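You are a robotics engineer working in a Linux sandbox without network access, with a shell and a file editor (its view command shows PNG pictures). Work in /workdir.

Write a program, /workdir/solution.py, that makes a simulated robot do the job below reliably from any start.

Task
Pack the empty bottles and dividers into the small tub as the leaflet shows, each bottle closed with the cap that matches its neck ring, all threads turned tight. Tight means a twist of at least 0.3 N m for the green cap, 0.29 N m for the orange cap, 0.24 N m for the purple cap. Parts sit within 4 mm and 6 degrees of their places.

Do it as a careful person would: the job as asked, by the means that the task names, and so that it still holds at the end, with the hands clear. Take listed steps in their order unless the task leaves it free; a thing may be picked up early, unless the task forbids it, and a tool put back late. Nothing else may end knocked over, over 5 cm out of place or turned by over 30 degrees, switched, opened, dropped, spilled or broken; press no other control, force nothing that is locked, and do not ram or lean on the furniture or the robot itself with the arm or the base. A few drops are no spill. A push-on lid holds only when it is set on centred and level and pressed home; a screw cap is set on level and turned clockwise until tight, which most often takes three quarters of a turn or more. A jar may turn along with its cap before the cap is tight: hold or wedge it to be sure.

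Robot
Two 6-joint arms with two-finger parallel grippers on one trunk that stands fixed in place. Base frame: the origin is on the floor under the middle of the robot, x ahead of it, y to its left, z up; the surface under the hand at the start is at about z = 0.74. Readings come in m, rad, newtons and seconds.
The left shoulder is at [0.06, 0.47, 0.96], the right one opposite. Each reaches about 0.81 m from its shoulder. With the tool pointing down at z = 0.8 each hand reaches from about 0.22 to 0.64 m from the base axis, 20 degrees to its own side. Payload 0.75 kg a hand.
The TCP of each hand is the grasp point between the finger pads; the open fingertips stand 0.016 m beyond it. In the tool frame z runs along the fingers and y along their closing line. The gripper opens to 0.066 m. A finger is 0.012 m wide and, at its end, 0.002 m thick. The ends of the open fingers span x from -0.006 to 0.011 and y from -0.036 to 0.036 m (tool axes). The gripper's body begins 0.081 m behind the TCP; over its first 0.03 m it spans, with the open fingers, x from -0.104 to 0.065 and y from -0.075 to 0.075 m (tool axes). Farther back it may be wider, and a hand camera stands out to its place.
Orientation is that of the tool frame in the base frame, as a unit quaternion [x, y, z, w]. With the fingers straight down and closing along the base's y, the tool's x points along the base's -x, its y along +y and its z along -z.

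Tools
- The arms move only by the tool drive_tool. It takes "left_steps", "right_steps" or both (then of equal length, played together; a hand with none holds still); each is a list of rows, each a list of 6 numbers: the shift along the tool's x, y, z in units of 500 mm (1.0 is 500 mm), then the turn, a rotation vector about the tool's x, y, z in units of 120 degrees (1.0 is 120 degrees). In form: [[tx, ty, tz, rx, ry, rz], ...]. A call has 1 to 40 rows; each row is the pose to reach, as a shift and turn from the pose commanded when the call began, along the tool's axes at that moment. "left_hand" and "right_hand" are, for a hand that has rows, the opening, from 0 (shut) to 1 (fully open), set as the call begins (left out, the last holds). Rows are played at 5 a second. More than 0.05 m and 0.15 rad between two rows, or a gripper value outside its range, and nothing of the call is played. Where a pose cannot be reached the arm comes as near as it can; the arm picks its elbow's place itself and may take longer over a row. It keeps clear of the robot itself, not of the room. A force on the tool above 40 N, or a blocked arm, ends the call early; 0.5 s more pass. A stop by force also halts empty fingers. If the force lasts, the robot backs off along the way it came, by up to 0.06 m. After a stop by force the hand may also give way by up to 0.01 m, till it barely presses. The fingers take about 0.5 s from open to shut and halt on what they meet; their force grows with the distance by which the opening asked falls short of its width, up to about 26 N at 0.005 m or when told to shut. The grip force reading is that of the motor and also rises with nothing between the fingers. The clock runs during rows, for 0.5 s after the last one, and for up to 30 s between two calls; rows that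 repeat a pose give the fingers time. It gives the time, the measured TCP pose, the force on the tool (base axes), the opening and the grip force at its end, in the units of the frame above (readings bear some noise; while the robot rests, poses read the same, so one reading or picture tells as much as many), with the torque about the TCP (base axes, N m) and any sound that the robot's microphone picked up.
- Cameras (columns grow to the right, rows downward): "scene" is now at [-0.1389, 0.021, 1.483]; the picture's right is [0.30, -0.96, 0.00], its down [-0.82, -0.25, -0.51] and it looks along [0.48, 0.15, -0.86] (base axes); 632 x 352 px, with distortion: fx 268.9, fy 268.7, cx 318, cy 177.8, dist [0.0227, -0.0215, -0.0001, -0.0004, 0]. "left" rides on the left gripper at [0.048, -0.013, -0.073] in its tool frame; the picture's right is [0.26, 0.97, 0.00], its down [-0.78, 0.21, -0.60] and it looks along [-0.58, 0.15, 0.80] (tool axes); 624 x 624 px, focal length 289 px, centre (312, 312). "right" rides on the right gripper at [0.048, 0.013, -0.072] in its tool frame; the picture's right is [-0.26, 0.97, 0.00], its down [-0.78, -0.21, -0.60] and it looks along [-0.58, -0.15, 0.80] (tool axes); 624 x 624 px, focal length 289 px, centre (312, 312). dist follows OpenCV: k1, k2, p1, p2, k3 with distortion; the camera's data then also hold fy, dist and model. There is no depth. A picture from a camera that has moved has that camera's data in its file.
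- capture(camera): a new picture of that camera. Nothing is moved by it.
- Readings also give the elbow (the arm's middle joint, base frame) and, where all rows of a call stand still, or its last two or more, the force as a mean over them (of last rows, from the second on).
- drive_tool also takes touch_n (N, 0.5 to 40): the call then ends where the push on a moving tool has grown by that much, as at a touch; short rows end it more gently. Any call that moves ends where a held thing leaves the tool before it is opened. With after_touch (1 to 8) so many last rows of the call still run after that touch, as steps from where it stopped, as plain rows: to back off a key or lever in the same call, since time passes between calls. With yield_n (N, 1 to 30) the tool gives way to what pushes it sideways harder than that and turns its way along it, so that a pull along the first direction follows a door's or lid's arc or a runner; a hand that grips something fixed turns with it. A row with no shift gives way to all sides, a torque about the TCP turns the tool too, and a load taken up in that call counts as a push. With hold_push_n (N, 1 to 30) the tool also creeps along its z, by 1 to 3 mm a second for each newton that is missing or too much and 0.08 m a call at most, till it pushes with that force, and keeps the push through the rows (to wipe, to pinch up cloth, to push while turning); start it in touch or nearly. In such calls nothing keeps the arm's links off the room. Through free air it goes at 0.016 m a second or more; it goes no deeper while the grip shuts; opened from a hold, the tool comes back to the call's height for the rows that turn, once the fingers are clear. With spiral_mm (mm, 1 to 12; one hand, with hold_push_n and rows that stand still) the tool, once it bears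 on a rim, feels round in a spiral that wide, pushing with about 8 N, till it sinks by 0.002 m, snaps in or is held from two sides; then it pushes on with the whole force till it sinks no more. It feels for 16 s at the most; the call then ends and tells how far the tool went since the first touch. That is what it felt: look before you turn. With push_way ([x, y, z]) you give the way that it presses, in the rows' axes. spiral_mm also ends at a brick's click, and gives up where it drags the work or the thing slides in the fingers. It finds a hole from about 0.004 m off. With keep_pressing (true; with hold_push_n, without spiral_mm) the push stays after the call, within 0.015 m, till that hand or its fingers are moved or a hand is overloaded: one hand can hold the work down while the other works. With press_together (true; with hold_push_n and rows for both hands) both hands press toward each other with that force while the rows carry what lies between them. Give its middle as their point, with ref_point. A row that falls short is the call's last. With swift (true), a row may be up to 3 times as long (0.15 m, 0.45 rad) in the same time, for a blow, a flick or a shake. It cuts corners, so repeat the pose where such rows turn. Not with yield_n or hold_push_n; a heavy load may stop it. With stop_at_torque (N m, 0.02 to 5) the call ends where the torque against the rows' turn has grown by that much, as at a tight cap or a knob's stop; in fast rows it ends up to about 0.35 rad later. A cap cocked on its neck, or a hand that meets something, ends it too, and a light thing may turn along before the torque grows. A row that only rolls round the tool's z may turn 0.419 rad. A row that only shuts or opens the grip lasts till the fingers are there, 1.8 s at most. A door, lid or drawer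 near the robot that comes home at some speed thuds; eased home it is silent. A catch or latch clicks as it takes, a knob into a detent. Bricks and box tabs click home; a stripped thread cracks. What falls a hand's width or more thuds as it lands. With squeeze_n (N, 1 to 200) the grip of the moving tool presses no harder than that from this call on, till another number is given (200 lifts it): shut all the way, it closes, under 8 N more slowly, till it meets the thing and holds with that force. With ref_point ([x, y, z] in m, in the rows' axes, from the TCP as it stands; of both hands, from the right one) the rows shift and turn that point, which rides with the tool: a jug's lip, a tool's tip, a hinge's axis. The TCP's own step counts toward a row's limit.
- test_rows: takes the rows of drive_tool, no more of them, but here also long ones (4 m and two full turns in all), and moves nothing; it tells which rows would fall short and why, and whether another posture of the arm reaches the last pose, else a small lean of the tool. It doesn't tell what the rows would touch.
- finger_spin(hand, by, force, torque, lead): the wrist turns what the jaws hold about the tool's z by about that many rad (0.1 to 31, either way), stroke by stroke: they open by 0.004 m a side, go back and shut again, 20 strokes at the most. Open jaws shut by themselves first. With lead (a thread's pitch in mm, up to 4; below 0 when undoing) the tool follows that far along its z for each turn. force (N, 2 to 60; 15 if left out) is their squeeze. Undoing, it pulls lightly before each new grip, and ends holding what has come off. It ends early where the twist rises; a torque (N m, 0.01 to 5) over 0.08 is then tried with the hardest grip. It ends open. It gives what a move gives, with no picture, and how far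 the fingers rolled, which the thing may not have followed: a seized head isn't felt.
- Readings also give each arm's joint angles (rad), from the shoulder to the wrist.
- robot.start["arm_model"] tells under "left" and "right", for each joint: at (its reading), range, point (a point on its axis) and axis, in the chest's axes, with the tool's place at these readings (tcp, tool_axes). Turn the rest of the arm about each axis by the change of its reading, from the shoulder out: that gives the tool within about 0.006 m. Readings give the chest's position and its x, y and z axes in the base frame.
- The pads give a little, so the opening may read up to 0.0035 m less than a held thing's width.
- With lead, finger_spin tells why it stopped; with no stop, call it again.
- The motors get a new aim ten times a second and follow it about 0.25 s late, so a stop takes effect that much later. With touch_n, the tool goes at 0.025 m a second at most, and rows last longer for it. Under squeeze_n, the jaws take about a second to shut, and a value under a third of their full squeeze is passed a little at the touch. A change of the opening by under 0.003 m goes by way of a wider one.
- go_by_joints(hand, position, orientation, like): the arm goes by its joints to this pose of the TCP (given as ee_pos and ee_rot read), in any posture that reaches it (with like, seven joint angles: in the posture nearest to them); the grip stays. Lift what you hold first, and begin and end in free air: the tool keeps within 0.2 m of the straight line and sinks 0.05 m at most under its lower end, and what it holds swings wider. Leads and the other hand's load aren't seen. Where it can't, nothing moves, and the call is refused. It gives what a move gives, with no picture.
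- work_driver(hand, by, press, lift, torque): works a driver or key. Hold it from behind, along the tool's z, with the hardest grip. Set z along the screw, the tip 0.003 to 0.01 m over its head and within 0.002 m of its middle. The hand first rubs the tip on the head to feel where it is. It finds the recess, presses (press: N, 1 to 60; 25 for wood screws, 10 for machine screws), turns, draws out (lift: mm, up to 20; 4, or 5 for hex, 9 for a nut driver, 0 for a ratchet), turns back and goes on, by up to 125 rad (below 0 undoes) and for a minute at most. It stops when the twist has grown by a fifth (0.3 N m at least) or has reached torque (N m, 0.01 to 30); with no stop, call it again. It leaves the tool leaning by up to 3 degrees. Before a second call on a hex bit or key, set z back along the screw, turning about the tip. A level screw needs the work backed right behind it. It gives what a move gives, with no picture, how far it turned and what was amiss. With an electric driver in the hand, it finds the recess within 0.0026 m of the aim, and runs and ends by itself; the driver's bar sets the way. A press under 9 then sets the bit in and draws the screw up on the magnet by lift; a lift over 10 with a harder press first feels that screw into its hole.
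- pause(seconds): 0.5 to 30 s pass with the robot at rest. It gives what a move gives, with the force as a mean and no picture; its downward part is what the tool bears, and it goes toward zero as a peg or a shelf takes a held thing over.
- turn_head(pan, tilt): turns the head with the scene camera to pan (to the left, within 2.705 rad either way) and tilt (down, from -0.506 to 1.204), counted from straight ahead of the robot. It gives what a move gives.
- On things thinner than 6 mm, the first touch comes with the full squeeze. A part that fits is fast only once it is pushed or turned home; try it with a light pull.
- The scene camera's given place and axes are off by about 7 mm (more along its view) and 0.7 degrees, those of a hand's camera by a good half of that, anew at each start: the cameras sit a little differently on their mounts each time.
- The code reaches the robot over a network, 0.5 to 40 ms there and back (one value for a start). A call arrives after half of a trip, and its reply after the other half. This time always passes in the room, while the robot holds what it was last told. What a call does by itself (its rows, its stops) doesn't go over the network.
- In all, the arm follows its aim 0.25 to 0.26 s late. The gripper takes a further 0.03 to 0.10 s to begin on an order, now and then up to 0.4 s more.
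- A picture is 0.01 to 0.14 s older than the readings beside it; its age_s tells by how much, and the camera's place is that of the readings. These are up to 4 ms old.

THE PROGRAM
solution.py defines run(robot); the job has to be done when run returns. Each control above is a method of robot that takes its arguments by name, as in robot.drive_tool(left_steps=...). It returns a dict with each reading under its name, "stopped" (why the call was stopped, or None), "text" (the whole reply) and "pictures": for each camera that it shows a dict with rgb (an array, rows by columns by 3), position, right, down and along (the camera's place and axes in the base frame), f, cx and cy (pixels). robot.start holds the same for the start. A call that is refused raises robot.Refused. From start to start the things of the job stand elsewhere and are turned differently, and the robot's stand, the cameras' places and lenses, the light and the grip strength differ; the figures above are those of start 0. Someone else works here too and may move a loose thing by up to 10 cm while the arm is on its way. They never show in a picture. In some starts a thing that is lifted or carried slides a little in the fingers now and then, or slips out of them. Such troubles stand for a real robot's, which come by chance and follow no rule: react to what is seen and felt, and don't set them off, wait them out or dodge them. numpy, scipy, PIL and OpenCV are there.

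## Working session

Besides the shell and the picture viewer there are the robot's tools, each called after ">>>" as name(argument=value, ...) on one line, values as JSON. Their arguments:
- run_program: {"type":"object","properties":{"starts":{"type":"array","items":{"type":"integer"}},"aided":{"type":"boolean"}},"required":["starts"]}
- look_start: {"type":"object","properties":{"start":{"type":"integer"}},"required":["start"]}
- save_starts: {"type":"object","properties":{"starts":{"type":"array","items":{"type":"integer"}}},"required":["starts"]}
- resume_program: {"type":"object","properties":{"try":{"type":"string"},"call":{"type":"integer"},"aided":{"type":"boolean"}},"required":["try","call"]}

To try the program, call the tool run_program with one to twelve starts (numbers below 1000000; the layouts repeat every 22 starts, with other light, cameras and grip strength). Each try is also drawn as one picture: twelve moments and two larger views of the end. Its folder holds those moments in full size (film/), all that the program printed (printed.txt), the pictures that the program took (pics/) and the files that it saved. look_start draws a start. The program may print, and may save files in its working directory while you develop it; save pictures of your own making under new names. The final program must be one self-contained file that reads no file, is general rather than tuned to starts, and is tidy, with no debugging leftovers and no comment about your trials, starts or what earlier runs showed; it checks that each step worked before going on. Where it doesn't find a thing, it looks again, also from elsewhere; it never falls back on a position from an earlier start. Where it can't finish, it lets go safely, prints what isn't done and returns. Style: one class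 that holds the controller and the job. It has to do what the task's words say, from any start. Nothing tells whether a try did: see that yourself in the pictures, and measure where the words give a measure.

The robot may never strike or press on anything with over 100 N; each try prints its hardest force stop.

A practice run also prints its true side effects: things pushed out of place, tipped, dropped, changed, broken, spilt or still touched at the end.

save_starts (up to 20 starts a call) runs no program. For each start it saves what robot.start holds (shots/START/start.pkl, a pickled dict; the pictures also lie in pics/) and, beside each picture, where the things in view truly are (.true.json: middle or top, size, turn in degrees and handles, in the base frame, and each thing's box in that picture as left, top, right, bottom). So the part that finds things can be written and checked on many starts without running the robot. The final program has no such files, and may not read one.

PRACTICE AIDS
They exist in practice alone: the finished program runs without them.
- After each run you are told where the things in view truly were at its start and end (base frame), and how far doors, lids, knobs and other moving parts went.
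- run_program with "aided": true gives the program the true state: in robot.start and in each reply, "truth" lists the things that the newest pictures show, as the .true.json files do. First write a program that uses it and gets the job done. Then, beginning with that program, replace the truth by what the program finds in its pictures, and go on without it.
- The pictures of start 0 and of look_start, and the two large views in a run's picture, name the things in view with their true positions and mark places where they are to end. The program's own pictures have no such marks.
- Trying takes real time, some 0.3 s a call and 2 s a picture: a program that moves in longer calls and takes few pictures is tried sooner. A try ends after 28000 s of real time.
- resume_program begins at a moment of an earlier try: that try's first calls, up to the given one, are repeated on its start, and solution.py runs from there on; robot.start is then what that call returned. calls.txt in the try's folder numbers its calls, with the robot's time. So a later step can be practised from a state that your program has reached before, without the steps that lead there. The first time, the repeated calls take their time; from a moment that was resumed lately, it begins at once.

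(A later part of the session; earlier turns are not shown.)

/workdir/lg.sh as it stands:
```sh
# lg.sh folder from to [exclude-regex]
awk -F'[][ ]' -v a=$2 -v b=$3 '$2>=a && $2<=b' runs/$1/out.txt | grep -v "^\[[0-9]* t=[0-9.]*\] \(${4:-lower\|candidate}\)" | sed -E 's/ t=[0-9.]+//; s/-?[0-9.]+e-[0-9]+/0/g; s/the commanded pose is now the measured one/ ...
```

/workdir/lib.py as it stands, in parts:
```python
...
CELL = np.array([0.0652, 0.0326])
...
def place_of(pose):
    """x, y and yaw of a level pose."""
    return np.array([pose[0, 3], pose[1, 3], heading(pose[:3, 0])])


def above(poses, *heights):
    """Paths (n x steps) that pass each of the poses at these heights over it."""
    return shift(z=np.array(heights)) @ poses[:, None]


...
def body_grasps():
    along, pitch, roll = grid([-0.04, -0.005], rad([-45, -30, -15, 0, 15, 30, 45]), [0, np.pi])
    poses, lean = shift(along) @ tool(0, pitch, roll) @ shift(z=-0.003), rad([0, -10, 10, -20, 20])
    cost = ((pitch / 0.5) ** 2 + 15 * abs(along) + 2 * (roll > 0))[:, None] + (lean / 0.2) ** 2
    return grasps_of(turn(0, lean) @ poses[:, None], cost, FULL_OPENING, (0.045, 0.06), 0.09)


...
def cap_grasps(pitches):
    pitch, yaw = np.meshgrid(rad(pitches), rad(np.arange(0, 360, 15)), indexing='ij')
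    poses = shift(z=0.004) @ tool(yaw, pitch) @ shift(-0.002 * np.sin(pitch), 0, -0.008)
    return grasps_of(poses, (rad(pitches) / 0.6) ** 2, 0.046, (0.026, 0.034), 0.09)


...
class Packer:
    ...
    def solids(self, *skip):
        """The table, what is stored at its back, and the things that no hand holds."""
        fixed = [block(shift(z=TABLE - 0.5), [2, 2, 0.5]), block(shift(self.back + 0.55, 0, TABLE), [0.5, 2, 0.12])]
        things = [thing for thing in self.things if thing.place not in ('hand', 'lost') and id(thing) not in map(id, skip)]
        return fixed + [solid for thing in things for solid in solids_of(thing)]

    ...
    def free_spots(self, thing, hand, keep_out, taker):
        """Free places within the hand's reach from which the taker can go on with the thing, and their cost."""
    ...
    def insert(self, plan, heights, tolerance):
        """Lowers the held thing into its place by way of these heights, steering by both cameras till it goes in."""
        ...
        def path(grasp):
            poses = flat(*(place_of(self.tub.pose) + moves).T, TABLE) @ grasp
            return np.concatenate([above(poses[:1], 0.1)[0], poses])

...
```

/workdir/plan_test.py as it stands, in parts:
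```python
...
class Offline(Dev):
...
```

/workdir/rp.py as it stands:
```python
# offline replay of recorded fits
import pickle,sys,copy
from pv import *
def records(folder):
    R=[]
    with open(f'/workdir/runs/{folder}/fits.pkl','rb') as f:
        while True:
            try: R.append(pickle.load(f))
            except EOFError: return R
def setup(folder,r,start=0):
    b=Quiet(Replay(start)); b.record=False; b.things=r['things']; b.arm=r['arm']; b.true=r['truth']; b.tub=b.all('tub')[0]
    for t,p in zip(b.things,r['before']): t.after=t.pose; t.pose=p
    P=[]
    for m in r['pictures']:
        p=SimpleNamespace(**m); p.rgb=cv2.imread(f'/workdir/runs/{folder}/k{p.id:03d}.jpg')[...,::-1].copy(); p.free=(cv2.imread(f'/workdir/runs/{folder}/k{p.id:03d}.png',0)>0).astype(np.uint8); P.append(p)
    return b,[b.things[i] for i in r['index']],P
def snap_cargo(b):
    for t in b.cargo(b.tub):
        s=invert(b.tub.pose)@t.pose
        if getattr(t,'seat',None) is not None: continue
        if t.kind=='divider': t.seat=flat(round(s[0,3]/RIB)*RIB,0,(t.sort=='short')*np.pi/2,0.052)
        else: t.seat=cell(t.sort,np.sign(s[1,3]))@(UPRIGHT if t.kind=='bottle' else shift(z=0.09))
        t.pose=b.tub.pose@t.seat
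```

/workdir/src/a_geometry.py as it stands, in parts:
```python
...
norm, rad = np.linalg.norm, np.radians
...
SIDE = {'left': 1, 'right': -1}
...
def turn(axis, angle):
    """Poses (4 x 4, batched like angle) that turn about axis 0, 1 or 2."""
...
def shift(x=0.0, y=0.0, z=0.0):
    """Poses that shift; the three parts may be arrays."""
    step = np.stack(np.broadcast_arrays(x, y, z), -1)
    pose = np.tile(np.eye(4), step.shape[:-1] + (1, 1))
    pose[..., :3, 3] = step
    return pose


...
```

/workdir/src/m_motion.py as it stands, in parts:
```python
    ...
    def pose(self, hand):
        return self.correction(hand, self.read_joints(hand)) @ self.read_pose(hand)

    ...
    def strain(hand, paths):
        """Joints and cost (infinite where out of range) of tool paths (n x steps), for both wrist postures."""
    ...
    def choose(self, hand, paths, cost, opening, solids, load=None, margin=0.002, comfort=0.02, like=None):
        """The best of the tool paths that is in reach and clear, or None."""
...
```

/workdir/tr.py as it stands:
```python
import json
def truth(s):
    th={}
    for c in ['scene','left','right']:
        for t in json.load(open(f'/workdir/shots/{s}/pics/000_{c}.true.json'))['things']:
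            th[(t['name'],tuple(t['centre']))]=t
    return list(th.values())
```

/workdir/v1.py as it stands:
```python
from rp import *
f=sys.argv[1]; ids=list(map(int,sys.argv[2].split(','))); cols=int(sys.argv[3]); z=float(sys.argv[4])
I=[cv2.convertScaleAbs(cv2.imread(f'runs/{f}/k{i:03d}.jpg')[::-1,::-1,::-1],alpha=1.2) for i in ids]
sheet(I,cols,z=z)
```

```bash
cd /workdir; awk '$1>=1047 && $1<=1088' runs/030_start30/trace.txt | cut -c1-210; python3 v1.py 030_start30 171,172,173,176,177,179 3 0.8
```

```text
1047 1767.8 l  [0.3601 0.1457 0.9435] [ 0.  -0.5 -0.1 -0.1 -1.6 -1.2] q [0.82 0.33 1.52 0.   1.3  0.81] F [2.2, -1.5, -0.5] T [0.14, 0.05, -0.02] w 0.0294
1048 1769.1 l  [0.3605 0.1458 0.9423] [-0.4 -0.6  1.1 -4.2 -1.4 -1. ] q [0.82 0.33 1.52 0.   1.3  0.81] F [0.6, 0.3, -2.5] T [-0.03, -0.15, -0.02] w 0.0294
1049 1770.4 l  [0.3605 0.145  0.9398] [-0.4  0.2 -0.4  0.4  4.3 -2.2] q [0.83 0.33 1.52 0.   1.28 0.81] F [2.2, -2.0, -0.8] T [-0.13, -0.14, 0.02] w 0.0294
1050 1771.8 l  [0.3604 0.1449 0.9397] [-0.3  0.2 -0.4  2.2  2.1 -2.3] q [0.82 0.33 1.52 0.   1.28 0.81] F [3.5, -5.4, 1.3] T [0.27, 0.14, -0.06] w 0.0424
1051 1773.5 l  [0.3591 0.1462 0.9896] [ 1.3 -1.3  0.1  0.4 -2.5  2. ] q [0.82 0.29 1.42 0.   1.43 0.81] F [-4.6, 4.9, -3.9] T [-0.1, -0.21, 0.05] w 0.0424
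1052 1775.3 l  [0.3333 0.2316 0.9883] [0.2 1.6 0.6 0.5 1.  1.4] q [ 0.72  0.04  1.77 -0.    1.34  0.96] F [6.3, -5.7, 3.0] T [0.16, 0.28, 0.0] w 0.0424
1054 1778.7 l  [0.3788 0.3431 1.1063] [ 0.6 -0.  -0.5 -0.8 -0.2  4. ] q [-0.06  0.    1.65  0.83  1.76  1.29] F [1.3, 0.1, -0.3] T [0.11, 0.01, 0.01] w 0.0659
1056 1782.6 l  [0.2637 0.2896 1.111 ] [  -9.3    0.3    7.4   50.5 -124.  -237.9] q [ 0.65 -0.36  1.77  0.1   1.6   0.12] F [8.3, -5.1, 7.2] T [0.15, 0.28, -0.04] w 0.0659
1057 1783.9 l  [0.2552 0.2884 1.1182] [-0.8  1.4  0.3 -0.2 -1.1 -4.3] q [ 0.74 -0.4   1.79  0.01  1.58 -0.04] F [7.8, -5.4, 7.6] T [0.2, 0.33, -0.05] w 0.0659
1059 1786.8 l  [0.2458 0.1943 1.118 ] [-0.9 -1.3  0.5 -0.8 -1.7  3.4] q [ 1.08 -0.11  1.51 -0.17  1.7   1.31] F [-1.0, 1.8, -3.8] T [-0.03, 0.05, -0.04] w 0.0659
1061 1789.5 l  [0.3342 0.2328 0.9907] [-0.7  0.4 -1.9  0.3  0.8 -1.2] q [0.71 0.03 1.76 0.   1.34 0.96] F [-2.1, 1.3, -2.7] T [-0.17, -0.13, 0.0] w 0.0421
1062 1791.5 l  [0.3419 0.2407 0.9646] [ -6.3   1.6 -24.6  38.5  45.5   3.8] q [0.68 0.02 1.87 0.   1.19 0.93] F [-3.8, 3.0, 3.5] T [-0.3, -0.38, -0.05] w 0.0421
1063 1797.7 l  [0.3422 0.2393 0.9687] [-0.4  1.6 -4.   6.2  8.   2.9] q [0.69 0.02 1.86 0.   1.19 0.93] F [-2.5, 3.6, 4.7] T [-0.74, -0.35, -0.02] w 0.0386
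1064 1799.2 l  [0.3425 0.2404 0.9681] [-0.7  0.4 -3.5 -2.2  9.4  4.9] q [ 0.69  0.02  1.86 -0.    1.2   0.93] F [-3.3, 3.1, 1.8] T [-0.22, -0.14, 0.02] w 0.0424
1065 1800.9 l  [0.3421 0.2406 1.0229] [ 0.4 -0.2 -4.8  5.4  8.6 -3.5] q [ 0.69 -0.03  1.73 -0.01  1.37  0.93] F [0.1, 0.4, -1.2] T [0.16, 0.23, -0.03] w 0.0416
1066 1801.7 l joints [0.3406 0.2421 1.0315] [ 0.1 -0.1  0.7 -4.8 -3.5 -0.4] q [ 0.69 -0.05  1.73 -0.01  1.37  0.93] F [3.7, -3.0, -3.2] T [-0.06, -0.07, -0.01] w 0.0416
1067 1804.7 l  [0.2702 0.5008 1.0402] [-0.2 -0.8 -0.2  1.1 -0.6 -3.3] q [-0.12 -0.55  2.15 -0.02  1.45  0.23] F [4.6, -0.6, 3.5] T [0.03, 0.19, -0.01] w 0.0416
1068 1805.5 r joints [ 0.2685 -0.5001  1.0456] [-0.1  0.1  0.3  0.7 -2.   0.4] q [-0.12 -0.58  2.15 -0.02  1.45  0.23] F [4.8, -1.2, -2.8] T [-0.01, -0.25, 0.02] w 0.0659
1069 1809.4 r  [ 0.4609 -0.3274  1.0415] [ -159.2   410.    -75.1 -1037.7  -570.7  1799.8] q [ 0.59 -0.07  1.88 -0.7   0.95 -0.64] F [-9.2, -5.7, -1.8] T [-0.09, 0.24, -0.21] w 0.0659
1070 1812.8 r  [0.3514 0.0386 0.9845] [ -49.7   44.1  -18.1 -103.2  -98.4  230.8] q [ 1.21  0.37  1.66 -1.29  0.51 -1.41] F [-3.9, -11.5, 1.3] T [-0.13, -0.06, -0.27] w 0.0659
1071 1814.2 r  [0.301  0.0837 0.9675] [ 0.7 -1.1 -1.1  0.6  4.3 -2. ] q [ 1.3   0.44  1.62 -1.37  0.45 -1.52] F [-0.5, -1.3, -1.5] T [-0.03, -0.09, -0.14] w 0.0659
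1073 1817.8 r  [ 0.4716 -0.2774  1.0355] [ -201.6  -222.6     4.5   998.2   177.4 -1987.5] q [ 0.68  0.01  1.84 -0.79  0.89 -0.76] F [10.6, 8.4, 0.8] T [0.1, -0.14, 0.2] w 0.0659
1074 1821.5 r  [ 0.296  -0.4982  1.0389] [ -26.    -1.8    1.1  100.9   19.6 -210.4] q [-0.03 -0.49  2.12 -0.11  1.38  0.12] F [8.5, 0.8, 2.3] T [-0.1, -0.25, 0.08] w 0.0659
1075 1822.8 r  [ 0.2698 -0.5007  1.039 ] [ 0.2  0.7  1.   2.6 -3.6  3.1] q [-0.12 -0.55  2.15 -0.03  1.45  0.23] F [3.4, 0.4, 1.2] T [-0.02, 0.26, 0.0] w 0.0659
1076 1826.4 l  [0.4171 0.283  0.9673] [-0.2 -0.7 -0.5  2.8  2.   1.6] q [0.05 0.31 1.82 1.02 1.46 0.98] F [2.8, 0.8, 0.0] T [-0.05, 0.11, -0.32] w 0.0656
1078 1829.2 l  [0.3235 0.2588 1.0046] [-0.1  0.9 -1.2  2.1 -4.3 -1.9] q [ 0.37 -0.08  1.94  0.55  1.32  0.31] F [12.0, -3.2, 2.8] T [-0.02, 0.26, -0.12] w 0.0656
1079 1832.2 l  [0.3317 0.2283 0.9991] [-0.3 -0.3  0.1  0.7 -0.8 -0.6] q [ 0.69 -0.07  1.87  0.07  1.18 -0.37] F [0.6, 1.2, -3.2] T [-0.29, -0.22, 0.08] w 0.0656
1081 1835.4 l  [0.3174 0.1474 1.0085] [-6.1 -3.4 -9.3  4.1 26.7  8.9] q [ 0.99  0.14  1.58 -0.19  1.35  1.27] F [4.4, -1.3, 8.9] T [0.66, 0.07, -0.1] w 0.0656
1083 1838.5 l  [0.4009 0.2026 1.0117] [  2.9   1.3 -21.6  31.7  32.5   3.1] q [0.66 0.23 1.44 0.   1.44 0.65] F [-9.9, 4.9, 13.3] T [0.6, 0.12, 0.01] w 0.0416
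1084 1839.4 l joints [0.3997 0.2036 1.0222] [-0.3 -0.3  0.2 -3.1  0.5 -2.1] q [0.66 0.2  1.44 0.   1.44 0.66] F [8.2, -5.3, -1.8] T [-0.04, 0.08, -0.03] w 0.0416
1085 1840.7 l  [0.4017 0.204  0.9914] [ 2.  -0.1 -1.4  0.5  3.5  1.1] q [ 0.66  0.26  1.45 -0.    1.43  0.65] F [-6.1, 4.9, -5.1] T [-0.2, -0.28, 0.02] w 0.0416
1087 1842.5 l  [0.2977 0.1718 0.9897] [-0.2  3.5 -0.   3.3  0.9  3.9] q [0.9  0.1  1.69 0.   1.36 0.89] F [3.3, -5.9, 1.3] T [-0.08, -0.03, 0.05] w 0.0416
```

View /workdir/v/a.png

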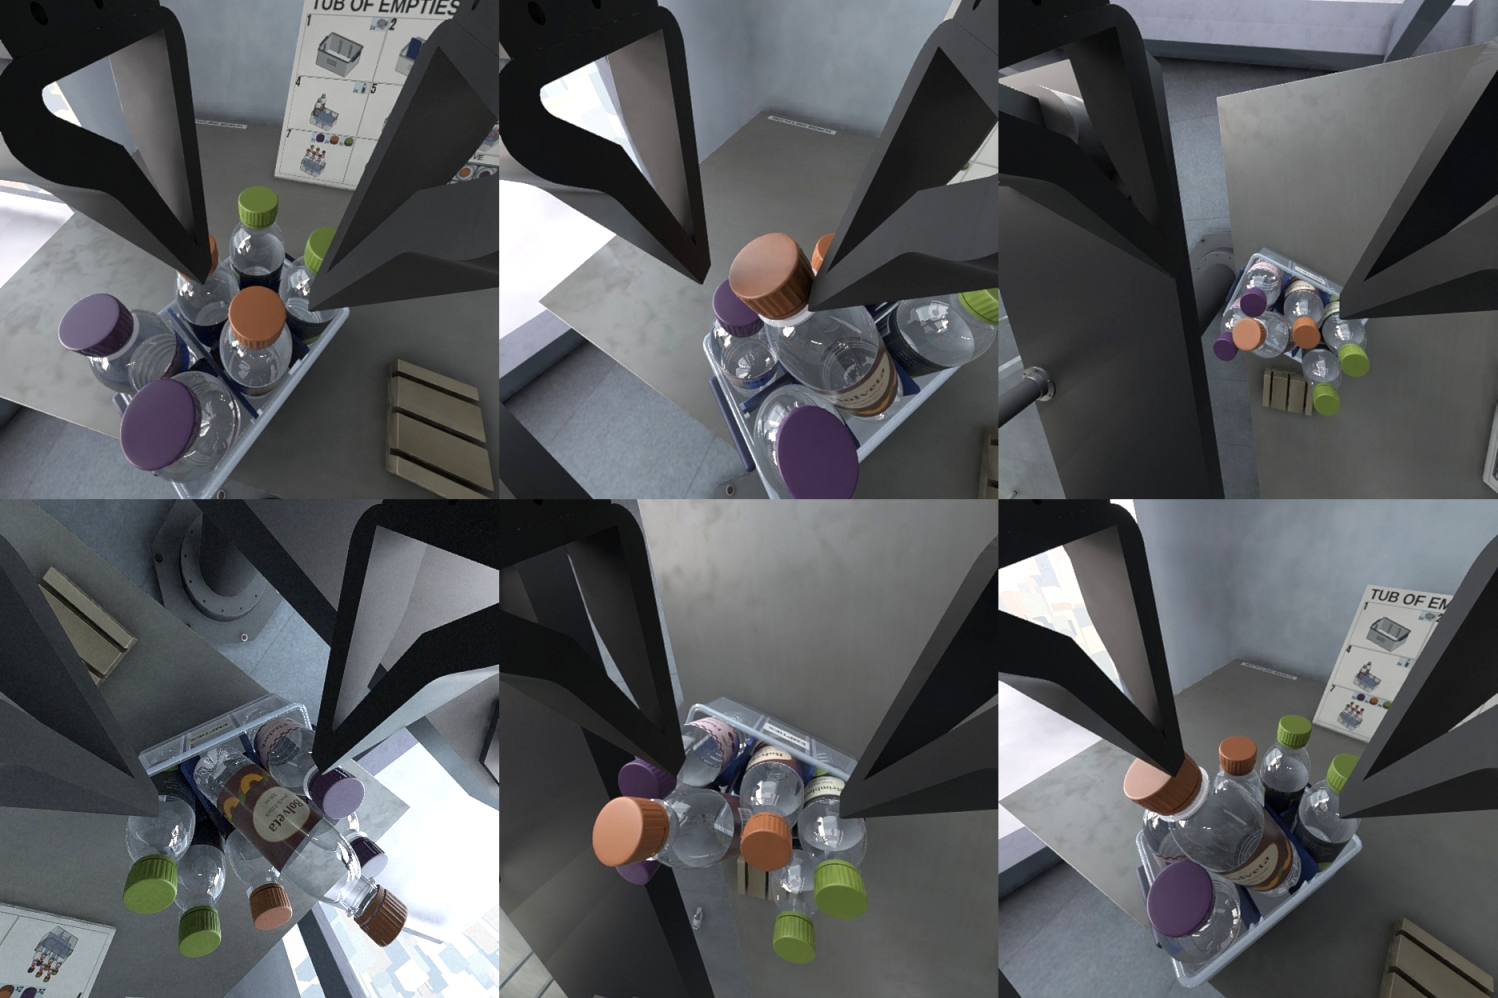

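```bash
cd /workdir; cp -r src v/src_030; bash lg.sh 030_start21 918 945 'candidate\|lower' 200 | head -14; echo; bash lg.sh 030_start34 897 925 'candidate\|lower' 200 | head -14; cat rnd.py; cat plan_test.py | head -70
```

```text
[920] hold bottle purple k150 0.0518 [0.08515 0.4654 -2.233 -2.84 -0.9807 -2.217] 1.546 0.009561 0.8607 | err [-3.2 -4.0 0.0] tilt 0 in tub [66.6 -42.2 98.0] true [64.5 -31.9 98.0]
[922] spot bottle purple k151 0.7932 [0.0 -4.8 -8.0 -0.0 -0.0 0.0] | err [-2.3 5.2 0.0] tilt 0 in tub [63.6 -33.4 98.0] true [64.5 -31.9 98.0]
[922] held cap purple k151 0 0 [0.8125 0.8] [0.1937 -0.1428 0.4399 0 0 0] | err [-2.4 6.0 -1.6] tilt 0 in tub [65.0 -31.9 226.9] true [66.3 -31.1 228.5]
[922] cap hover cap purple k151 [-1.8 -0.7 -34.9 -5.2 1.0 0.4] [-0.7095 -0.1428 0.2139] | err [-2.4 6.0 -1.6] tilt 0 in tub [65.0 -31.9 226.9] true [66.3 -31.1 228.5]
[928] spot bottle purple k152 0.6103 [0 -0.04019 -0.03428 0 0 0] | err [-2.2 4.2 -1.0] tilt 0 in tub [63.6 -33.4 98.0] true [64.1 -31.0 99.0]
[928] held cap purple k152 0 0 [0.75 0.6687] [0.1628 0.3012 0.3471 0 0 0] | err [-2.4 4.8 -1.7] tilt 1 in tub [64.6 -33.4 204.8] true [65.4 -31.5 206.5]
[928] cap hover cap purple k152 [-0.9 0.4 -12.8 3.0 4.8 -2.4] [-0.5467 0.1584 0.561] | err [-2.4 4.8 -1.7] tilt 1 in tub [64.6 -33.4 204.8] true [65.4 -31.5 206.5]
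[934] spot bottle purple k153 0.6167 [0 -0.2713 -0.07669 0 0 0] | err [-2.2 4.5 -2.0] tilt 0 in tub [63.6 -33.2 98.0] true [64.1 -31.0 100.0]
[934] held cap purple k153 0 0 [0.8125 0.5607] [2.732 -0.916 -2.431 0 0 0] | err [-0.7 3.4 0.3] tilt 0 in tub [67.6 -35.8 206.8] true [66.3 -33.3 206.5]
[934] cap hover cap purple k153 [-2.5 3.9 -14.8 3.4 2.0 -2.5] [2.185 -0.7576 -1.87] | err [-0.7 3.4 0.3] tilt 0 in tub [67.6 -35.8 206.8] true [66.3 -33.3 206.5]
[940] spot bottle purple k154 0.5 [0 -0.08417 -0.2893 0 0 0] | err [-2.2 4.6 -2.0] tilt 0 in tub [63.5 -33.1 98.0] true [64.1 -31.0 100.0]

[899] hold bottle orange k157 0.0505 [-1.3 -0.5 -0.8 3.4 0.7 -0.3] 1.844 0.009349 0.8593 | err [-2.7 6.0 0.0] tilt 0 in tub [-4.2 -32.9 98.0] true [-4.9 -29.4 98.0]
[901] spot bottle orange k158 0.8 [0.0 -0.4 -4.8 -0.0 0.0 0.0] | err [-0.1856 1.517 0] tilt 0 in tub [-3.9 -28.1 98.0] true [-4.0 -29.8 98.0]
[901] held cap orange k158 0 0 [0.8235 0.7947] [0.6697 0.08545 -1.058 0 0 0] | err [0.02224 1.923 -0.4352] tilt 0 in tub [-0.4 -32.2 233.1] true [-0.1 -33.6 233.5]
[901] cap hover cap orange k158 [4.9 -2.4 -41.1 -3.4 3.4 -2.6] [1.144 0.08545 -2.295] | err [0.02224 1.923 -0.4352] tilt 0 in tub [-0.4 -32.2 233.1] true [-0.1 -33.6 233.5]
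[907] spot bottle orange k159 0.7077 [0 -0.01416 -1.249 0 0 0] | err [-0.6477 0.3224 -1] tilt 0 in tub [-3.9 -26.8 98.0] true [-4.9 -29.4 99.0]
[907] held cap orange k159 0 0 [0.8235 0.7013] [-0.7592 0.5248 0.9715 0 0 0] | err [-0.1676 1.258 -1.635] tilt 0 in tub [-3.8 -27.9 203.9] true [-4.0 -29.8 205.5]
[907] cap hover cap orange k159 [0.4 -0.6 -11.9 -3.1 1.1 -2.4] [0.3845 0.6103 -1.324] | err [-0.1676 1.258 -1.635] tilt 0 in tub [-3.8 -27.9 203.9] true [-4.0 -29.8 205.5]
[913] spot bottle orange k160 0.7167 [0 0.3382 -0.4407 0 0 0] | err [-0.262 1.393 -1] tilt 0 in tub [-4.3 -26.7 98.0] true [-4.5 -28.5 99.0]
[913] held cap orange k160 0 0 [0.6471 0.5781] [2.164 0.4937 -1.371 0 0 0] | err [1.416 1.094 -0.08546] tilt 1 in tub [-7.0 -26.3 203.4] true [-5.8 -29.0 203.5]
[913] cap hover cap orange k160 [-2.6 -0.5 -11.4 1.4 -2.3 1.9] [2.549 1.104 -2.694] | err [1.416 1.094 -0.08546] tilt 1 in tub [-7.0 -26.3 203.4] true [-5.8 -29.0 203.5]
[919] spot bottle orange k161 0.5 [0 -1.015 0.1717 0 0 0] | err [-0.2013 1.322 -1] tilt 0 in tub [-3.4 -27.0 98.0] true [-3.6 -28.9 99.0]
# offline plan test on shuffled layouts, with one thing moved after the survey
from plan_test import *
def free(b,t,room):
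    pts=placed_balls(t,t.pose) if t.kind!='tub' else None
    for o in b.things:
        if o is t or {o.kind,t.kind}<={'rack','divider'}: continue
        if t.kind=='tub': d=tub_room(place_of(t.pose)[None],placed_balls(o,o.pose))[0]
        elif o.kind=='tub': d=tub_room(place_of(o.pose)[None],pts)[0]
        else: d=(gap(pts[:,:3],solids_of(o))-pts[:,3]).min()
        if d<room: return False
    x=pts[:,0] if pts is not None else t.pose[0,3]+np.array([-.1,.1])
    return x.min()>b.edge+0.012 and x.max()<b.back-0.0
def shake(b,t,g,d,a,room,exact=False):
    old=t.pose
    for _ in range(40):
        v=g.normal(size=2); v*=d/norm(v)*(g.uniform(.5,1) if exact else g.uniform()**.5); p=place_of(old)
        t.pose=flat(*(p+[*v,g.uniform(-a,a)]),old[2,3])
        if free(b,t,room): return
    t.pose=old
for seed in eval(sys.argv[1]):
    g=np.random.default_rng(seed); s=seed%22; b=make_one(s); err=''
    M=shift(np.clip(b.edge+g.uniform(-.03,.03),.208,.315)-b.edge,g.uniform(-.02,.02)); b.edge+=M[0,3]; b.back+=M[0,3]
    for t in b.things: t.pose=M@t.pose
    r=b.rack.pose; N=shift(*g.uniform(-.012,.012,2))@r@turn(2,g.uniform(-.2,.2))@invert(r)
    for t in b.all('divider')+[b.rack]: t.pose=N@t.pose
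    shake(b,b.tub,g,.04,3.1,.02)
    for t in b.all('bottle'): shake(b,t,g,.025,.15,.02)
    for t in b.all('cap'): shake(b,t,g,.04,0,.03)
    b.choose_sides(); b.things.sort(key=lambda t:-t.pose[0,3] if t.kind=='divider' else -9)
    if seed%2: shake(b,g.choice([b.tub]*6+b.all('bottle')+b.all('cap')),g,.1,.4,.015,True)
    picture0=picture(b,str(seed))
    try: b.pack_dividers(); b.pack_bottles(); b.close_bottles(); b.centre_bottles()
    except Exception as e:
        err=repr(e)+' '+' '.join(f.name for f in traceback.extract_tb(sys.exc_info()[2])); cv2.imwrite(f'v/r{seed}.png',np.hstack([picture0,picture(b,'end')]))
    print(seed,b.capper[0],'edge %.3f'%b.edge,b.calls,min([float(l.split()[2]) for l in b.log if l.startswith('route')],default=0),max([float(l.split()[1]) for l in b.log if l.startswith('hold')],default=0),err,flush=True)
import sys; from lib import *
from tr import truth
import lay
class Refused(Exception): pass
class Fake:
    """kinematic stand-in: rows are reached exactly"""
    Refused=Refused
    def __init__(s,start):
        r=pickle.load(open(f'/workdir/shots/{start}/start.pkl','rb')); s.start=dict(r); s.start['text']=''; s.st=dict(s.start); s.cmd={}
        s.q={h:np.delete(r[h+'_joint angles'],2) for h in SIDE}; s.cmd={h:forward(h,s.q[h]) for h in SIDE}; s.owner=None
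    def put(s,h):
        a=s.owner.arm[h]; q=a.aim if np.abs(a.aim-s.q[h]).max()<9 else s.q[h]; T=forward(h,q); s.q[h]=q
        s.st=dict(s.st); s.st[h+'_joint angles']=list(np.insert(q,2,0)); s.st[h+'_ee_pos']=list(T[:3,3]); s.st[h+'_ee_rot']=list(Rotation.from_matrix(T[:3,:3]).as_quat()); return s.st
    def go_by_joints(s,hand,**k): s.st['clock']+=2; return s.put(hand)
    def drive_tool(s,**k):
        h='left' if 'left_steps' in k else 'right'; s.st['clock']+=0.5+0.2*len(k[h+'_steps'])
        if h+'_hand' in k: s.st[h+'_gripper_width']=max(k[h+'_hand']*0.066,s.owner.expect if k[h+'_hand']==0 else 0)
        return s.put(h)
class Offline(Dev):
    expect=0.002
    def look_at(self,thing,*a): return True
    def snap(self,hand): return None
    def spot(self,*a): return True
    def fit(self,things,*a): return [1]*len(things)
    def trace(self,*a): pass
    def tell(self,*a):
        if a[1]=="hold": self.holdcost=a[4]
    def yaws(self): return ""
    def checkpoint(self,*a): pass
    def roll(self,*a,**k):
        self.fakewrist=getattr(self,"fakewrist",0)+(4 if k.get("stop_at_torque") else 0); return False
    def wrist(self): return getattr(self,"fakewrist",0)
    def tighten(self,w): return w
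    def note(self,*a):

        if a[0] not in('lower','take','pinch'): self.log.append(' '.join(str(np.round(x,3) if isinstance(x,(float,np.ndarray)) else x) for x in a))
    def take(self,plan):
        self.expect=np.mean(plan.grasps.width); r=super().take(plan); self.expect=0.002; return r
    def hold_bottle(self,b):
        self.expect=0.052; r=super().hold_bottle(b); self.log.append("hold %.1f"%self.holdcost); self.expect=0.002; return r
EDGE={0:.245,3:.27,4:.25,6:.25,8:.255,12:.24,14:.31,15:.21,17:.255,18:.305,19:.235,21:.22}
def make_one(s,cls=None):
    f=Fake(s); b=(cls or Offline)(f); f.owner=b; b.robot=Counting(f,b); b.log=[]; b.truth_world(truth(s))
    b.edge=EDGE.get(s,b.all('divider',sort='long')[0].pose[0,3]-0.14); b.back=b.edge+0.48
    return b
def picture(b,tag):
    im=np.full((395,624,3),255,np.uint8); px=lay.px
    cv2.line(im,px((b.edge,1)),px((b.edge,-1)),(0,0,0)); cv2.line(im,px((b.back,1)),px((b.back,-1)),(0,0,0))
    for t in b.things:
        col={'green':(0,160,0),'orange':(0,120,255),'purple':(160,0,160)}.get(t.sort,(255,0,0))
        if t.kind=='tub': cv2.polylines(im,[np.array([px(p) for p in carry(t.pose,np.array([[1,1,0],[1,-1,0],[-1,-1,0],[-1,1,0]])*[*TUB_HALF,0])])],True,(0,0,0))
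        else:
            for x,y,z,r in placed_balls(t,t.pose): cv2.circle(im,px((x,y)),int(r*416),col)
    cv2.putText(im,tag,(5,20),0,0.6,(0,0,0)); return im[60:360]
if __name__=='__main__':
    I=[]
    for s in eval(sys.argv[1]):
        b=make_one(s); t00=time.time(); err=''
        try: exec(sys.argv[2])
        except RuntimeError as e: err=str(e)
        print(s,b.capper,b.station,'calls',b.calls,'t',round(b.state['clock']),'cpu',round(time.time()-t00),err)
        if len(sys.argv)>3: print('   '+'\n   '.join(b.log))
        I.append(picture(b,f'{s} {err}'))
    while len(I)%3: I.append(I[0]*0)
    cv2.imwrite('v/a.png',np.vstack([np.hstack(I[i:i+3]) for i in range(0,len(I),3)]))
```

```bash
cd /workdir; python3 -c "
import cv2,numpy as np
I=[cv2.imread(f'v/r{s}.png') for s in (5,43,111,80,115,212)]
cv2.imwrite('v/a.png',np.vstack(I))"
```

```text
(no output)
```

View /workdir/v/a.png

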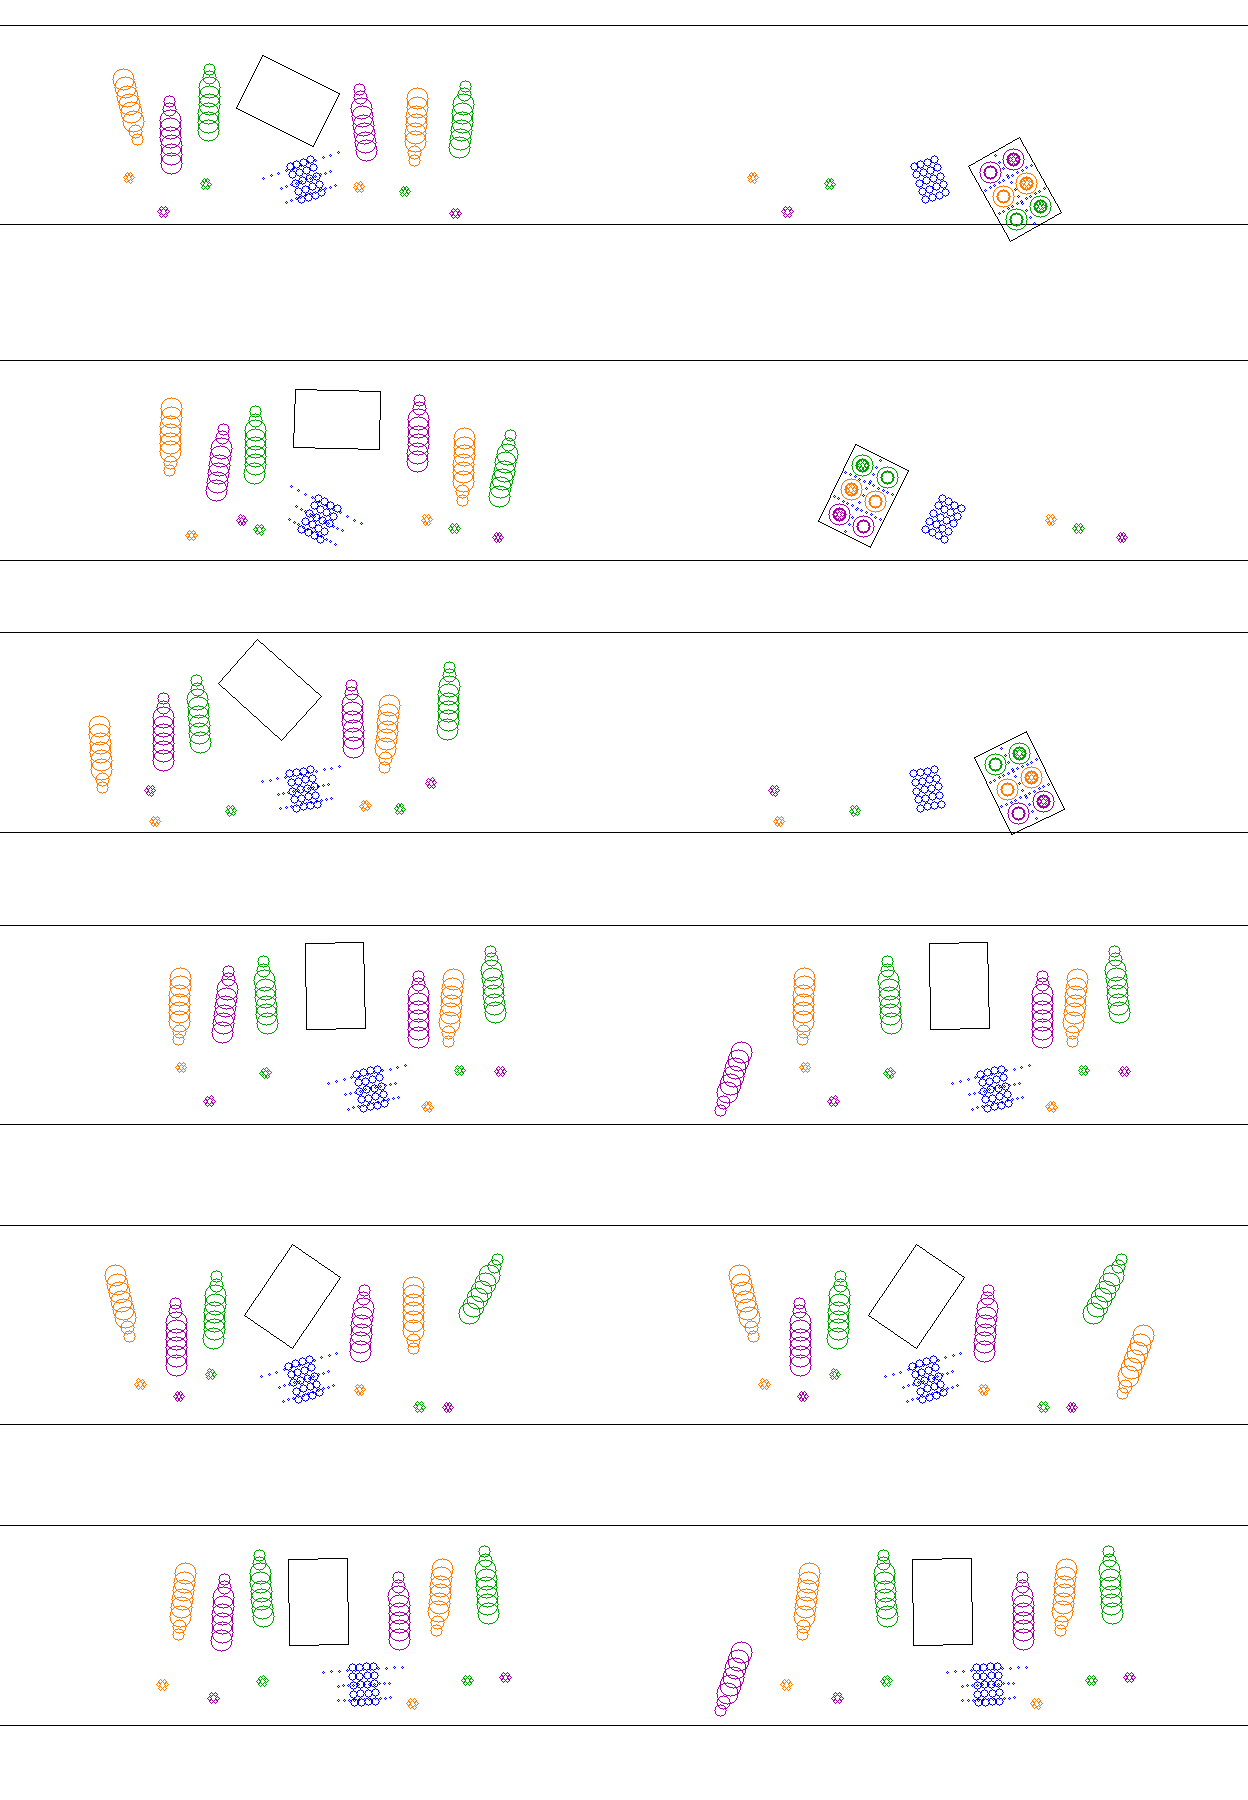

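```bash
cd /workdir; cat pt.sh; cat > /tmp/dbg1.py <<'E'
import sys; sys.path.insert(0,'/workdir'); 
import plan_test
from plan_test import *
orig=Offline.put_aside
def pa(self,thing,keep_out=(),taker=None):
    try: return orig(self,thing,keep_out,taker)
    except RuntimeError:
        for hand in SIDE:
            poses,cost=self.free_spots(thing,hand,list(keep_out),taker or hand); f=np.isfinite(cost)
            print(hand,'thing',place_of(thing.pose),'spots',len(cost),'finite',f.sum(), poses[f][:,:2,3].min(0,initial=9),poses[f][:,:2,3].max(0,initial=-9))
            grasps=body_grasps() if thing.kind=='bottle' else cap_grasps([0,20,35,50])
            for variants,c in zip(grasps.poses,grasps.cost):
                P=thing.pose@variants
                paths=np.stack([P@shift(z=-0.06),P@shift(z=-0.025),P,shift(z=grasps.rise)@P],1)
                pick=self.choose(hand,paths,c,grasps.opening,self.solids(thing),margin=0.0,comfort=0.012)
                if pick: print('  pick',round(pick.cost,1),'put reach',np.isfinite(self.strain(hand,above(poses[f]@variants[0],0.07,0))[1]).any(0).sum())
        raise
Offline.put_aside=pa
exec(open('/workdir/rnd.py').read().replace('from plan_test import *',''))
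E
python3 /tmp/dbg1.py '[5,43,80,115]'
```

```text
(OMP_NUM_THREADS=1 python3 plan_test.py "${2:-range(11)}" "$(cat $1)" > v/pa.txt 2>&1 &
OMP_NUM_THREADS=1 python3 plan_test.py "${3:-range(11,22)}" "$(cat $1)" > v/pb.txt 2>&1; wait); cat v/pa.txt v/pb.txt
left thing [ 0.4136  0.2549 -1.6057] spots 500 finite 5 [ 0.345 -0.2  ] [ 0.565 -0.035]
  pick 2.7 put reach 0
  pick 4.5 put reach 0
  pick 5.7 put reach 0
  pick 6.3 put reach 0
right thing [ 0.4136  0.2549 -1.6057] spots 500 finite 500 [ 0.345 -0.505] [ 0.605 -0.355]
5 r edge 0.315 377 0 2.8 RuntimeError('the green cap could not be moved') <module> close_bottles close_bottle pick_up_cap pa put_aside
left thing [ 0.3061 -0.3425 -1.5708] spots 500 finite 500 [0.2591 0.355 ] [0.5991 0.505 ]
right thing [ 0.3061 -0.3425 -1.5708] spots 500 finite 7 [0.2591 0.035 ] [0.5591 0.2   ]
  pick 2.7 put reach 3
  pick 4.6 put reach 0
  pick 5.6 put reach 0
  pick 6.5 put reach 0
43 l edge 0.229 354 0 3.8 RuntimeError('the green cap could not be moved') <module> close_bottles close_bottle pick_up_cap pa put_aside
left thing [0.6271 0.1116 0.0676] spots 303 finite 265 [0.565 0.115] [0.745 0.505]
  pick 8.4 put reach 0
  pick 10.1 put reach 0
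  pick 3.7 put reach 0
  pick 5.7 put reach 0
  pick 3.9 put reach 0
  pick 6.3 put reach 0
  pick 5.4 put reach 0
  pick 7.3 put reach 0
  pick 4.8 put reach 0
  pick 6.7 put reach 0
right thing [0.6271 0.1116 0.0676] spots 91 finite 8 [ 0.625 -0.19 ] [ 0.725 -0.175]
80 l edge 0.315 14 0 0 RuntimeError('the green bottle could not be moved') <module> pack_dividers pack bring_tub clear_way pa put_aside
left thing [ 0.5596 -0.1204 -0.0712] spots 50 finite 31 [0.685 0.265] [0.745 0.415]
right thing [ 0.5596 -0.1204 -0.0712] spots 112 finite 91 [ 0.645 -0.37 ] [ 0.745 -0.16 ]
  pick 3.5 put reach 0
  pick 5.0 put reach 0
  pick 6.7 put reach 0
  pick 8.2 put reach 0
  pick 8.8 put reach 0
  pick 10.6 put reach 0
  pick 9.5 put reach 0
  pick 10.5 put reach 0
  pick 8.0 put reach 0
  pick 9.5 put reach 0
  pick 2.5 put reach 0
  pick 3.8 put reach 0
  pick 3.9 put reach 0
  pick 5.3 put reach 0
  pick 10.0 put reach 0
  pick 10.5 put reach 0
115 r edge 0.315 15 0 0 RuntimeError('the purple bottle could not be moved') <module> pack_dividers pack bring_tub clear_way pa put_aside
```

```bash
cd /workdir; cat sl.py; python3 sl.py '030*' | cut -c1-220 | head -30; grep -h "lost\|not in place\|refused\| off \[" runs/030*/out.txt | cut -c1-150 | head -20
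```

```text
import sys,re,glob,numpy as np
# first look at each held thing: shift in the hand (mm), true tilt
for f in sorted(glob.glob('runs/'+sys.argv[1]+'/out.txt')):
    out=[];new=False
    for l in open(f):
        w=l.split()
        if len(w)<4: continue
        if w[2]=='take': new=True
        if w[2]=='lost': out.append('LOST')
        if w[2]=='held' and new:
            new=False; v=np.array(re.findall(r'\[([^]]*)\]',l)[2].split(),float); t=re.search(r'tilt (\d+)',l)
            out.append(f'{w[3][0]}{np.linalg.norm(v[:3]):.0f}/{t[1] if t else "-"}')
    print(f[9:-8],' '.join(out))
start18 b4/90 b1/90 b3/90 c1/0 c1/0 c1/0 d1/0 d2/0 d2/0 d4/0 b2/90 b3/0 b1/0 b3/0 b1/1 b2/90 b3/0 b1/0 c1/1 c2/0 c2/0 c1/0 c2/0 c2/0 c2/0 c1/0 c2/0
start19 b4/90 b3/90 c1/0 c1/0 c1/0 d2/0 d3/0 d3/0
start20 b1/90 b3/90 c1/0 c1/0 d0/0 d4/0 d3/0 d3/1 b2/90 b2/0 b1/90 b3/1 b2/1 b3/1 b2/90 b3/0 b3/0 c2/0 c2/1 c1/0 c1/0 c1/0 c0/0 c2/0 c1/0 c3/0
start21 b1/90 b2/90 c1/0 c1/0 d1/0 d0/0 d2/0 b3/2 b2/1 b1/1 b1/1 b1/90 b4/1 b1/1 c1/0 c1/0 c1/0 c2/0 c1/0 c2/0 c1/0 c2/1 c1/0 c2/1
start22 b3/90 b2/90 c1/0 c2/1 c1/0 d1/0 d2/0 d2/0 b2/90 b3/2 b2/90 b5/1 b2/0 b3/0 b2/90 b2/1 b2/0 c2/1 c1/0 c0/0 c1/0 c1/0 c1/0 c2/1 c1/0 c1/0
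start28 b6/87 b4/89 b3/90 c1/1 c2/0 c1/0 d2/0 d1/1 d2/0 d1/0 b3/90 b3/1 b3/1 b3/2 b3/2 b2/90 b3/0 b3/0 c1/0 c1/0 c2/0
start29 b1/90 b2/90 c1/0 c1/0 d4/0 d3/0 d3/4 b6/90 b4/1 b1/2 b4/1 b2/1 b4/90 b3/1 b3/1 c1/0 c2/1 c1/0 c1/0 c1/0 c1/1 c2/1 c1/0 c1/1 c0/1 c2/1 c1/0
start30 b5/90 b1/91 c0/0 c1/0 c1/0 d1/1 d3/0 d2/0 b3/90 b4/0 b0/0 b1/1 b2/1 b1/90 b2/1 b3/1 c2/0 c2/1 c2/1 c1/0 c1/1 c1/0 c1/1 c2/0 c1/1
start31 b1/89 c1/1 c1/0 d3/0 d3/0 d2/0 b1/90 b2/1 b2/90 b4/1 b2/1 b2/0 b2/90 b1/0 b2/0 c2/0 c1/0 c1/0 c1/0 c1/0 c1/0 c2/0 c0/0 c3/0
start34 b5/90 b6/90 b2/90 c1/0 c2/0 c1/1 d2/0 d3/0 d3/0 b2/90 b3/1 b2/1 b3/1 b2/1 b1/90 b3/1 b3/1 c1/0 c1/1 c1/1 c1/0 c2/0 c2/1 c1/0 c2/0 c1/0 c2/1
start35 b3/90 b1/90 c1/0 d4/0 d1/0 d2/0 b6/92 b4/1 b3/1 b2/1 b2/1 b2/90 b2/1 b2/0 c2/0 c2/0 c2/1
start37 b3/90 b8/90 c2/0 c1/1 d3/0 d3/0 d4/0 b2/90 b3/1 b6/1 b4/1 b1/0 b1/90 b2/0 b3/2 c1/0 c1/1 c1/1 c2/1 c1/0 c2/0 c1/0 c1/0 c1/0
[475 t=831.4] refused it found no way there; nothing moved
[444 t=759.0] refused it found no way there; nothing moved
[495 t=862.3] refused it found no way there; nothing moved
[496 t=865.9] refused it found no way there; nothing moved
[1083 t=1838.5] off [2.9 1.3 -21.6 31.7 32.5 3.1]
[419 t=746.2] refused it found no way there; nothing moved
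```

```bash
cd /workdir; cat > fin.py <<'E'
from rp import *
import glob
# true final offsets (mm) of the parts from their places, from the last recorded truth
for f in sorted(glob.glob('runs/'+sys.argv[1])):
    f=f.split('/')[1]; R=records(f); T=R[-1]['truth']; u=[t for t in T or [] if t['name'].endswith('tub')]
    if not u: print(f,'no truth'); continue
    L=[t for t in T if t['name'].endswith('bottle')]; P=np.array([t['centre'][:2] for t in L])-u[0]['centre'][:2]
    yaws=[t['yaw'] for t in T if t['name'].endswith('divider')]+[u[0]['yaw']]; yaw=rad(u[0]['yaw']+np.mean([(y-u[0]['yaw']+45)%90-45 for y in yaws]))
    Q=P@turn(2,yaw)[:2,:2]; E=Q-np.c_[np.round(Q[:,0]/CELL[0])*CELL[0],np.sign(Q[:,1])*CELL[1]]
    print(f,len(L),(norm(E,axis=1)*1000).round(1),[t['tilt'] for t in L],[(t['centre'][2],t['tilt']) for t in T if t['name'].endswith('divider')])
E
python3 fin.py '030*'; cat src/a_geometry.py | sed -n 1,60p
```

```text
030_start18 6 [1.6 3.1 1.3 2.5 3.  1.1] [0, 0, 0, 0, 0, 0] [(0.792, 0), (0.792, 0), (0.792, 0)]
030_start19 6 [195.8 525.2 413.8 150.3 232.2 277.2] [90, 90, 90, 90, 90, 90] [(0.792, 0), (0.91, 5), (0.792, 0)]
030_start20 6 [2.6 2.2 2.6 1.8 2.3 1.7] [0, 0, 0, 0, 0, 0] [(0.792, 0), (0.792, 1), (0.792, 0)]
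030_start21 6 [0.9 2.  1.  1.5 0.7 2.1] [0, 0, 0, 0, 0, 0] [(0.792, 0), (0.792, 0), (0.792, 0)]
030_start22 6 [0.9 2.3 1.2 1.6 0.6 1.5] [0, 0, 0, 0, 0, 0] [(0.792, 0), (0.792, 0), (0.792, 0)]
030_start28 6 [2.2 1.8 4.5 3.3 2.4 0.9] [0, 0, 0, 0, 0, 0] [(0.792, 0), (0.792, 0), (0.792, 0)]
030_start29 6 [1.2 0.8 1.9 0.7 0.7 0.2] [0, 0, 0, 0, 0, 0] [(0.792, 0), (0.792, 0), (0.792, 0)]
030_start30 6 [3.4 1.8 1.  1.9 2.4 1.4] [0, 0, 0, 0, 0, 0] [(0.792, 0), (0.792, 0), (0.792, 0)]
030_start31 6 [2.6 3.  1.1 2.9 2.6 2.7] [0, 0, 0, 0, 0, 0] [(0.792, 0), (0.792, 0), (0.792, 0)]
030_start34 6 [3.1 1.2 1.7 2.8 2.8 1.8] [0, 0, 0, 0, 0, 0] [(0.792, 0), (0.792, 0), (0.792, 0)]
030_start35 6 [3.2 2.5 3.6 3.4 4.3 1.9] [0, 0, 0, 0, 0, 0] [(0.792, 0), (0.792, 0), (0.792, 0)]
030_start37 6 [1.9 2.2 2.2 0.5 1.8 3.2] [0, 0, 0, 0, 0, 0] [(0.792, 0), (0.792, 0), (0.792, 0)]
"""Packs dividers and bottles into the tub in the leaflet's order, then screws the caps on tight."""
import contextlib
import itertools
from types import SimpleNamespace

import cv2
import numpy as np
from scipy import ndimage, sparse
from scipy.sparse import csgraph
from scipy.spatial.transform import Rotation

norm, rad = np.linalg.norm, np.radians
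X, Y, Z = np.eye(3)

# ---- The robot ----
SIDE = {'left': 1, 'right': -1}
OTHER = {'left': 'right', 'right': 'left'}
SHOULDER = {hand: np.array([0.06, 0.47 * side, 0.96]) for hand, side in SIDE.items()}
UPPER_ARM, FOREARM, WRIST_TO_TCP = np.array([0.0595, 0, 0.3]), 0.3, 0.1998
JOINT_LOW = np.array([-3.054, -1.815, 0.035, -3.054, -1.8326, -3.054])
JOINT_HIGH = np.array([3.054, 1.2217, 3.1067, 3.054, 2.199, 3.054])
OPEN_POSTURE = np.array([0, -0.15, 1.6, 0, 1.1, 0])  # high over the table and well away from the shoulder
REACH = 0.583  # farther from the shoulder, the wrist is too near the stretched arm
STAND = np.array([0.186, 1, 0.84])  # how far the robot's own stand reaches
FULL_OPENING = 0.066
ARM_SPREAD = np.repeat([0.025, 0.025, 0.0008, 0.005], 3)  # how far joint readings and camera mounts may be off
CAMERA_SPREAD = np.repeat([0.001, 0.004], 3)  # and what then remains unknown of a camera's pose


def turn(axis, angle):
    """Poses (4 x 4, batched like angle) that turn about axis 0, 1 or 2."""
    angle = np.asarray(angle, float)
    pose = np.tile(np.eye(4), angle.shape + (1, 1))
    i, j = (axis + 1) % 3, (axis + 2) % 3
    pose[..., i, i] = pose[..., j, j] = np.cos(angle)
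    pose[..., j, i] = np.sin(angle)
    pose[..., i, j] = -np.sin(angle)
    return pose


def shift(x=0.0, y=0.0, z=0.0):
    """Poses that shift; the three parts may be arrays."""
    step = np.stack(np.broadcast_arrays(x, y, z), -1)
    pose = np.tile(np.eye(4), step.shape[:-1] + (1, 1))
    pose[..., :3, 3] = step
    return pose


def flat(x, y, yaw, z=0.0):
    """Level poses at a place and heading."""
    return shift(x, y, z) @ turn(2, yaw)


def tool(yaw, pitch=0.0, roll=0.0):
    """Tool attitudes: straight down at pitch 0, else leaning so that the fingers point toward yaw."""
    return turn(2, yaw) @ turn(1, np.pi - np.asarray(pitch)) @ turn(2, roll)


def invert(pose):
    return np.linalg.inv(pose)
```

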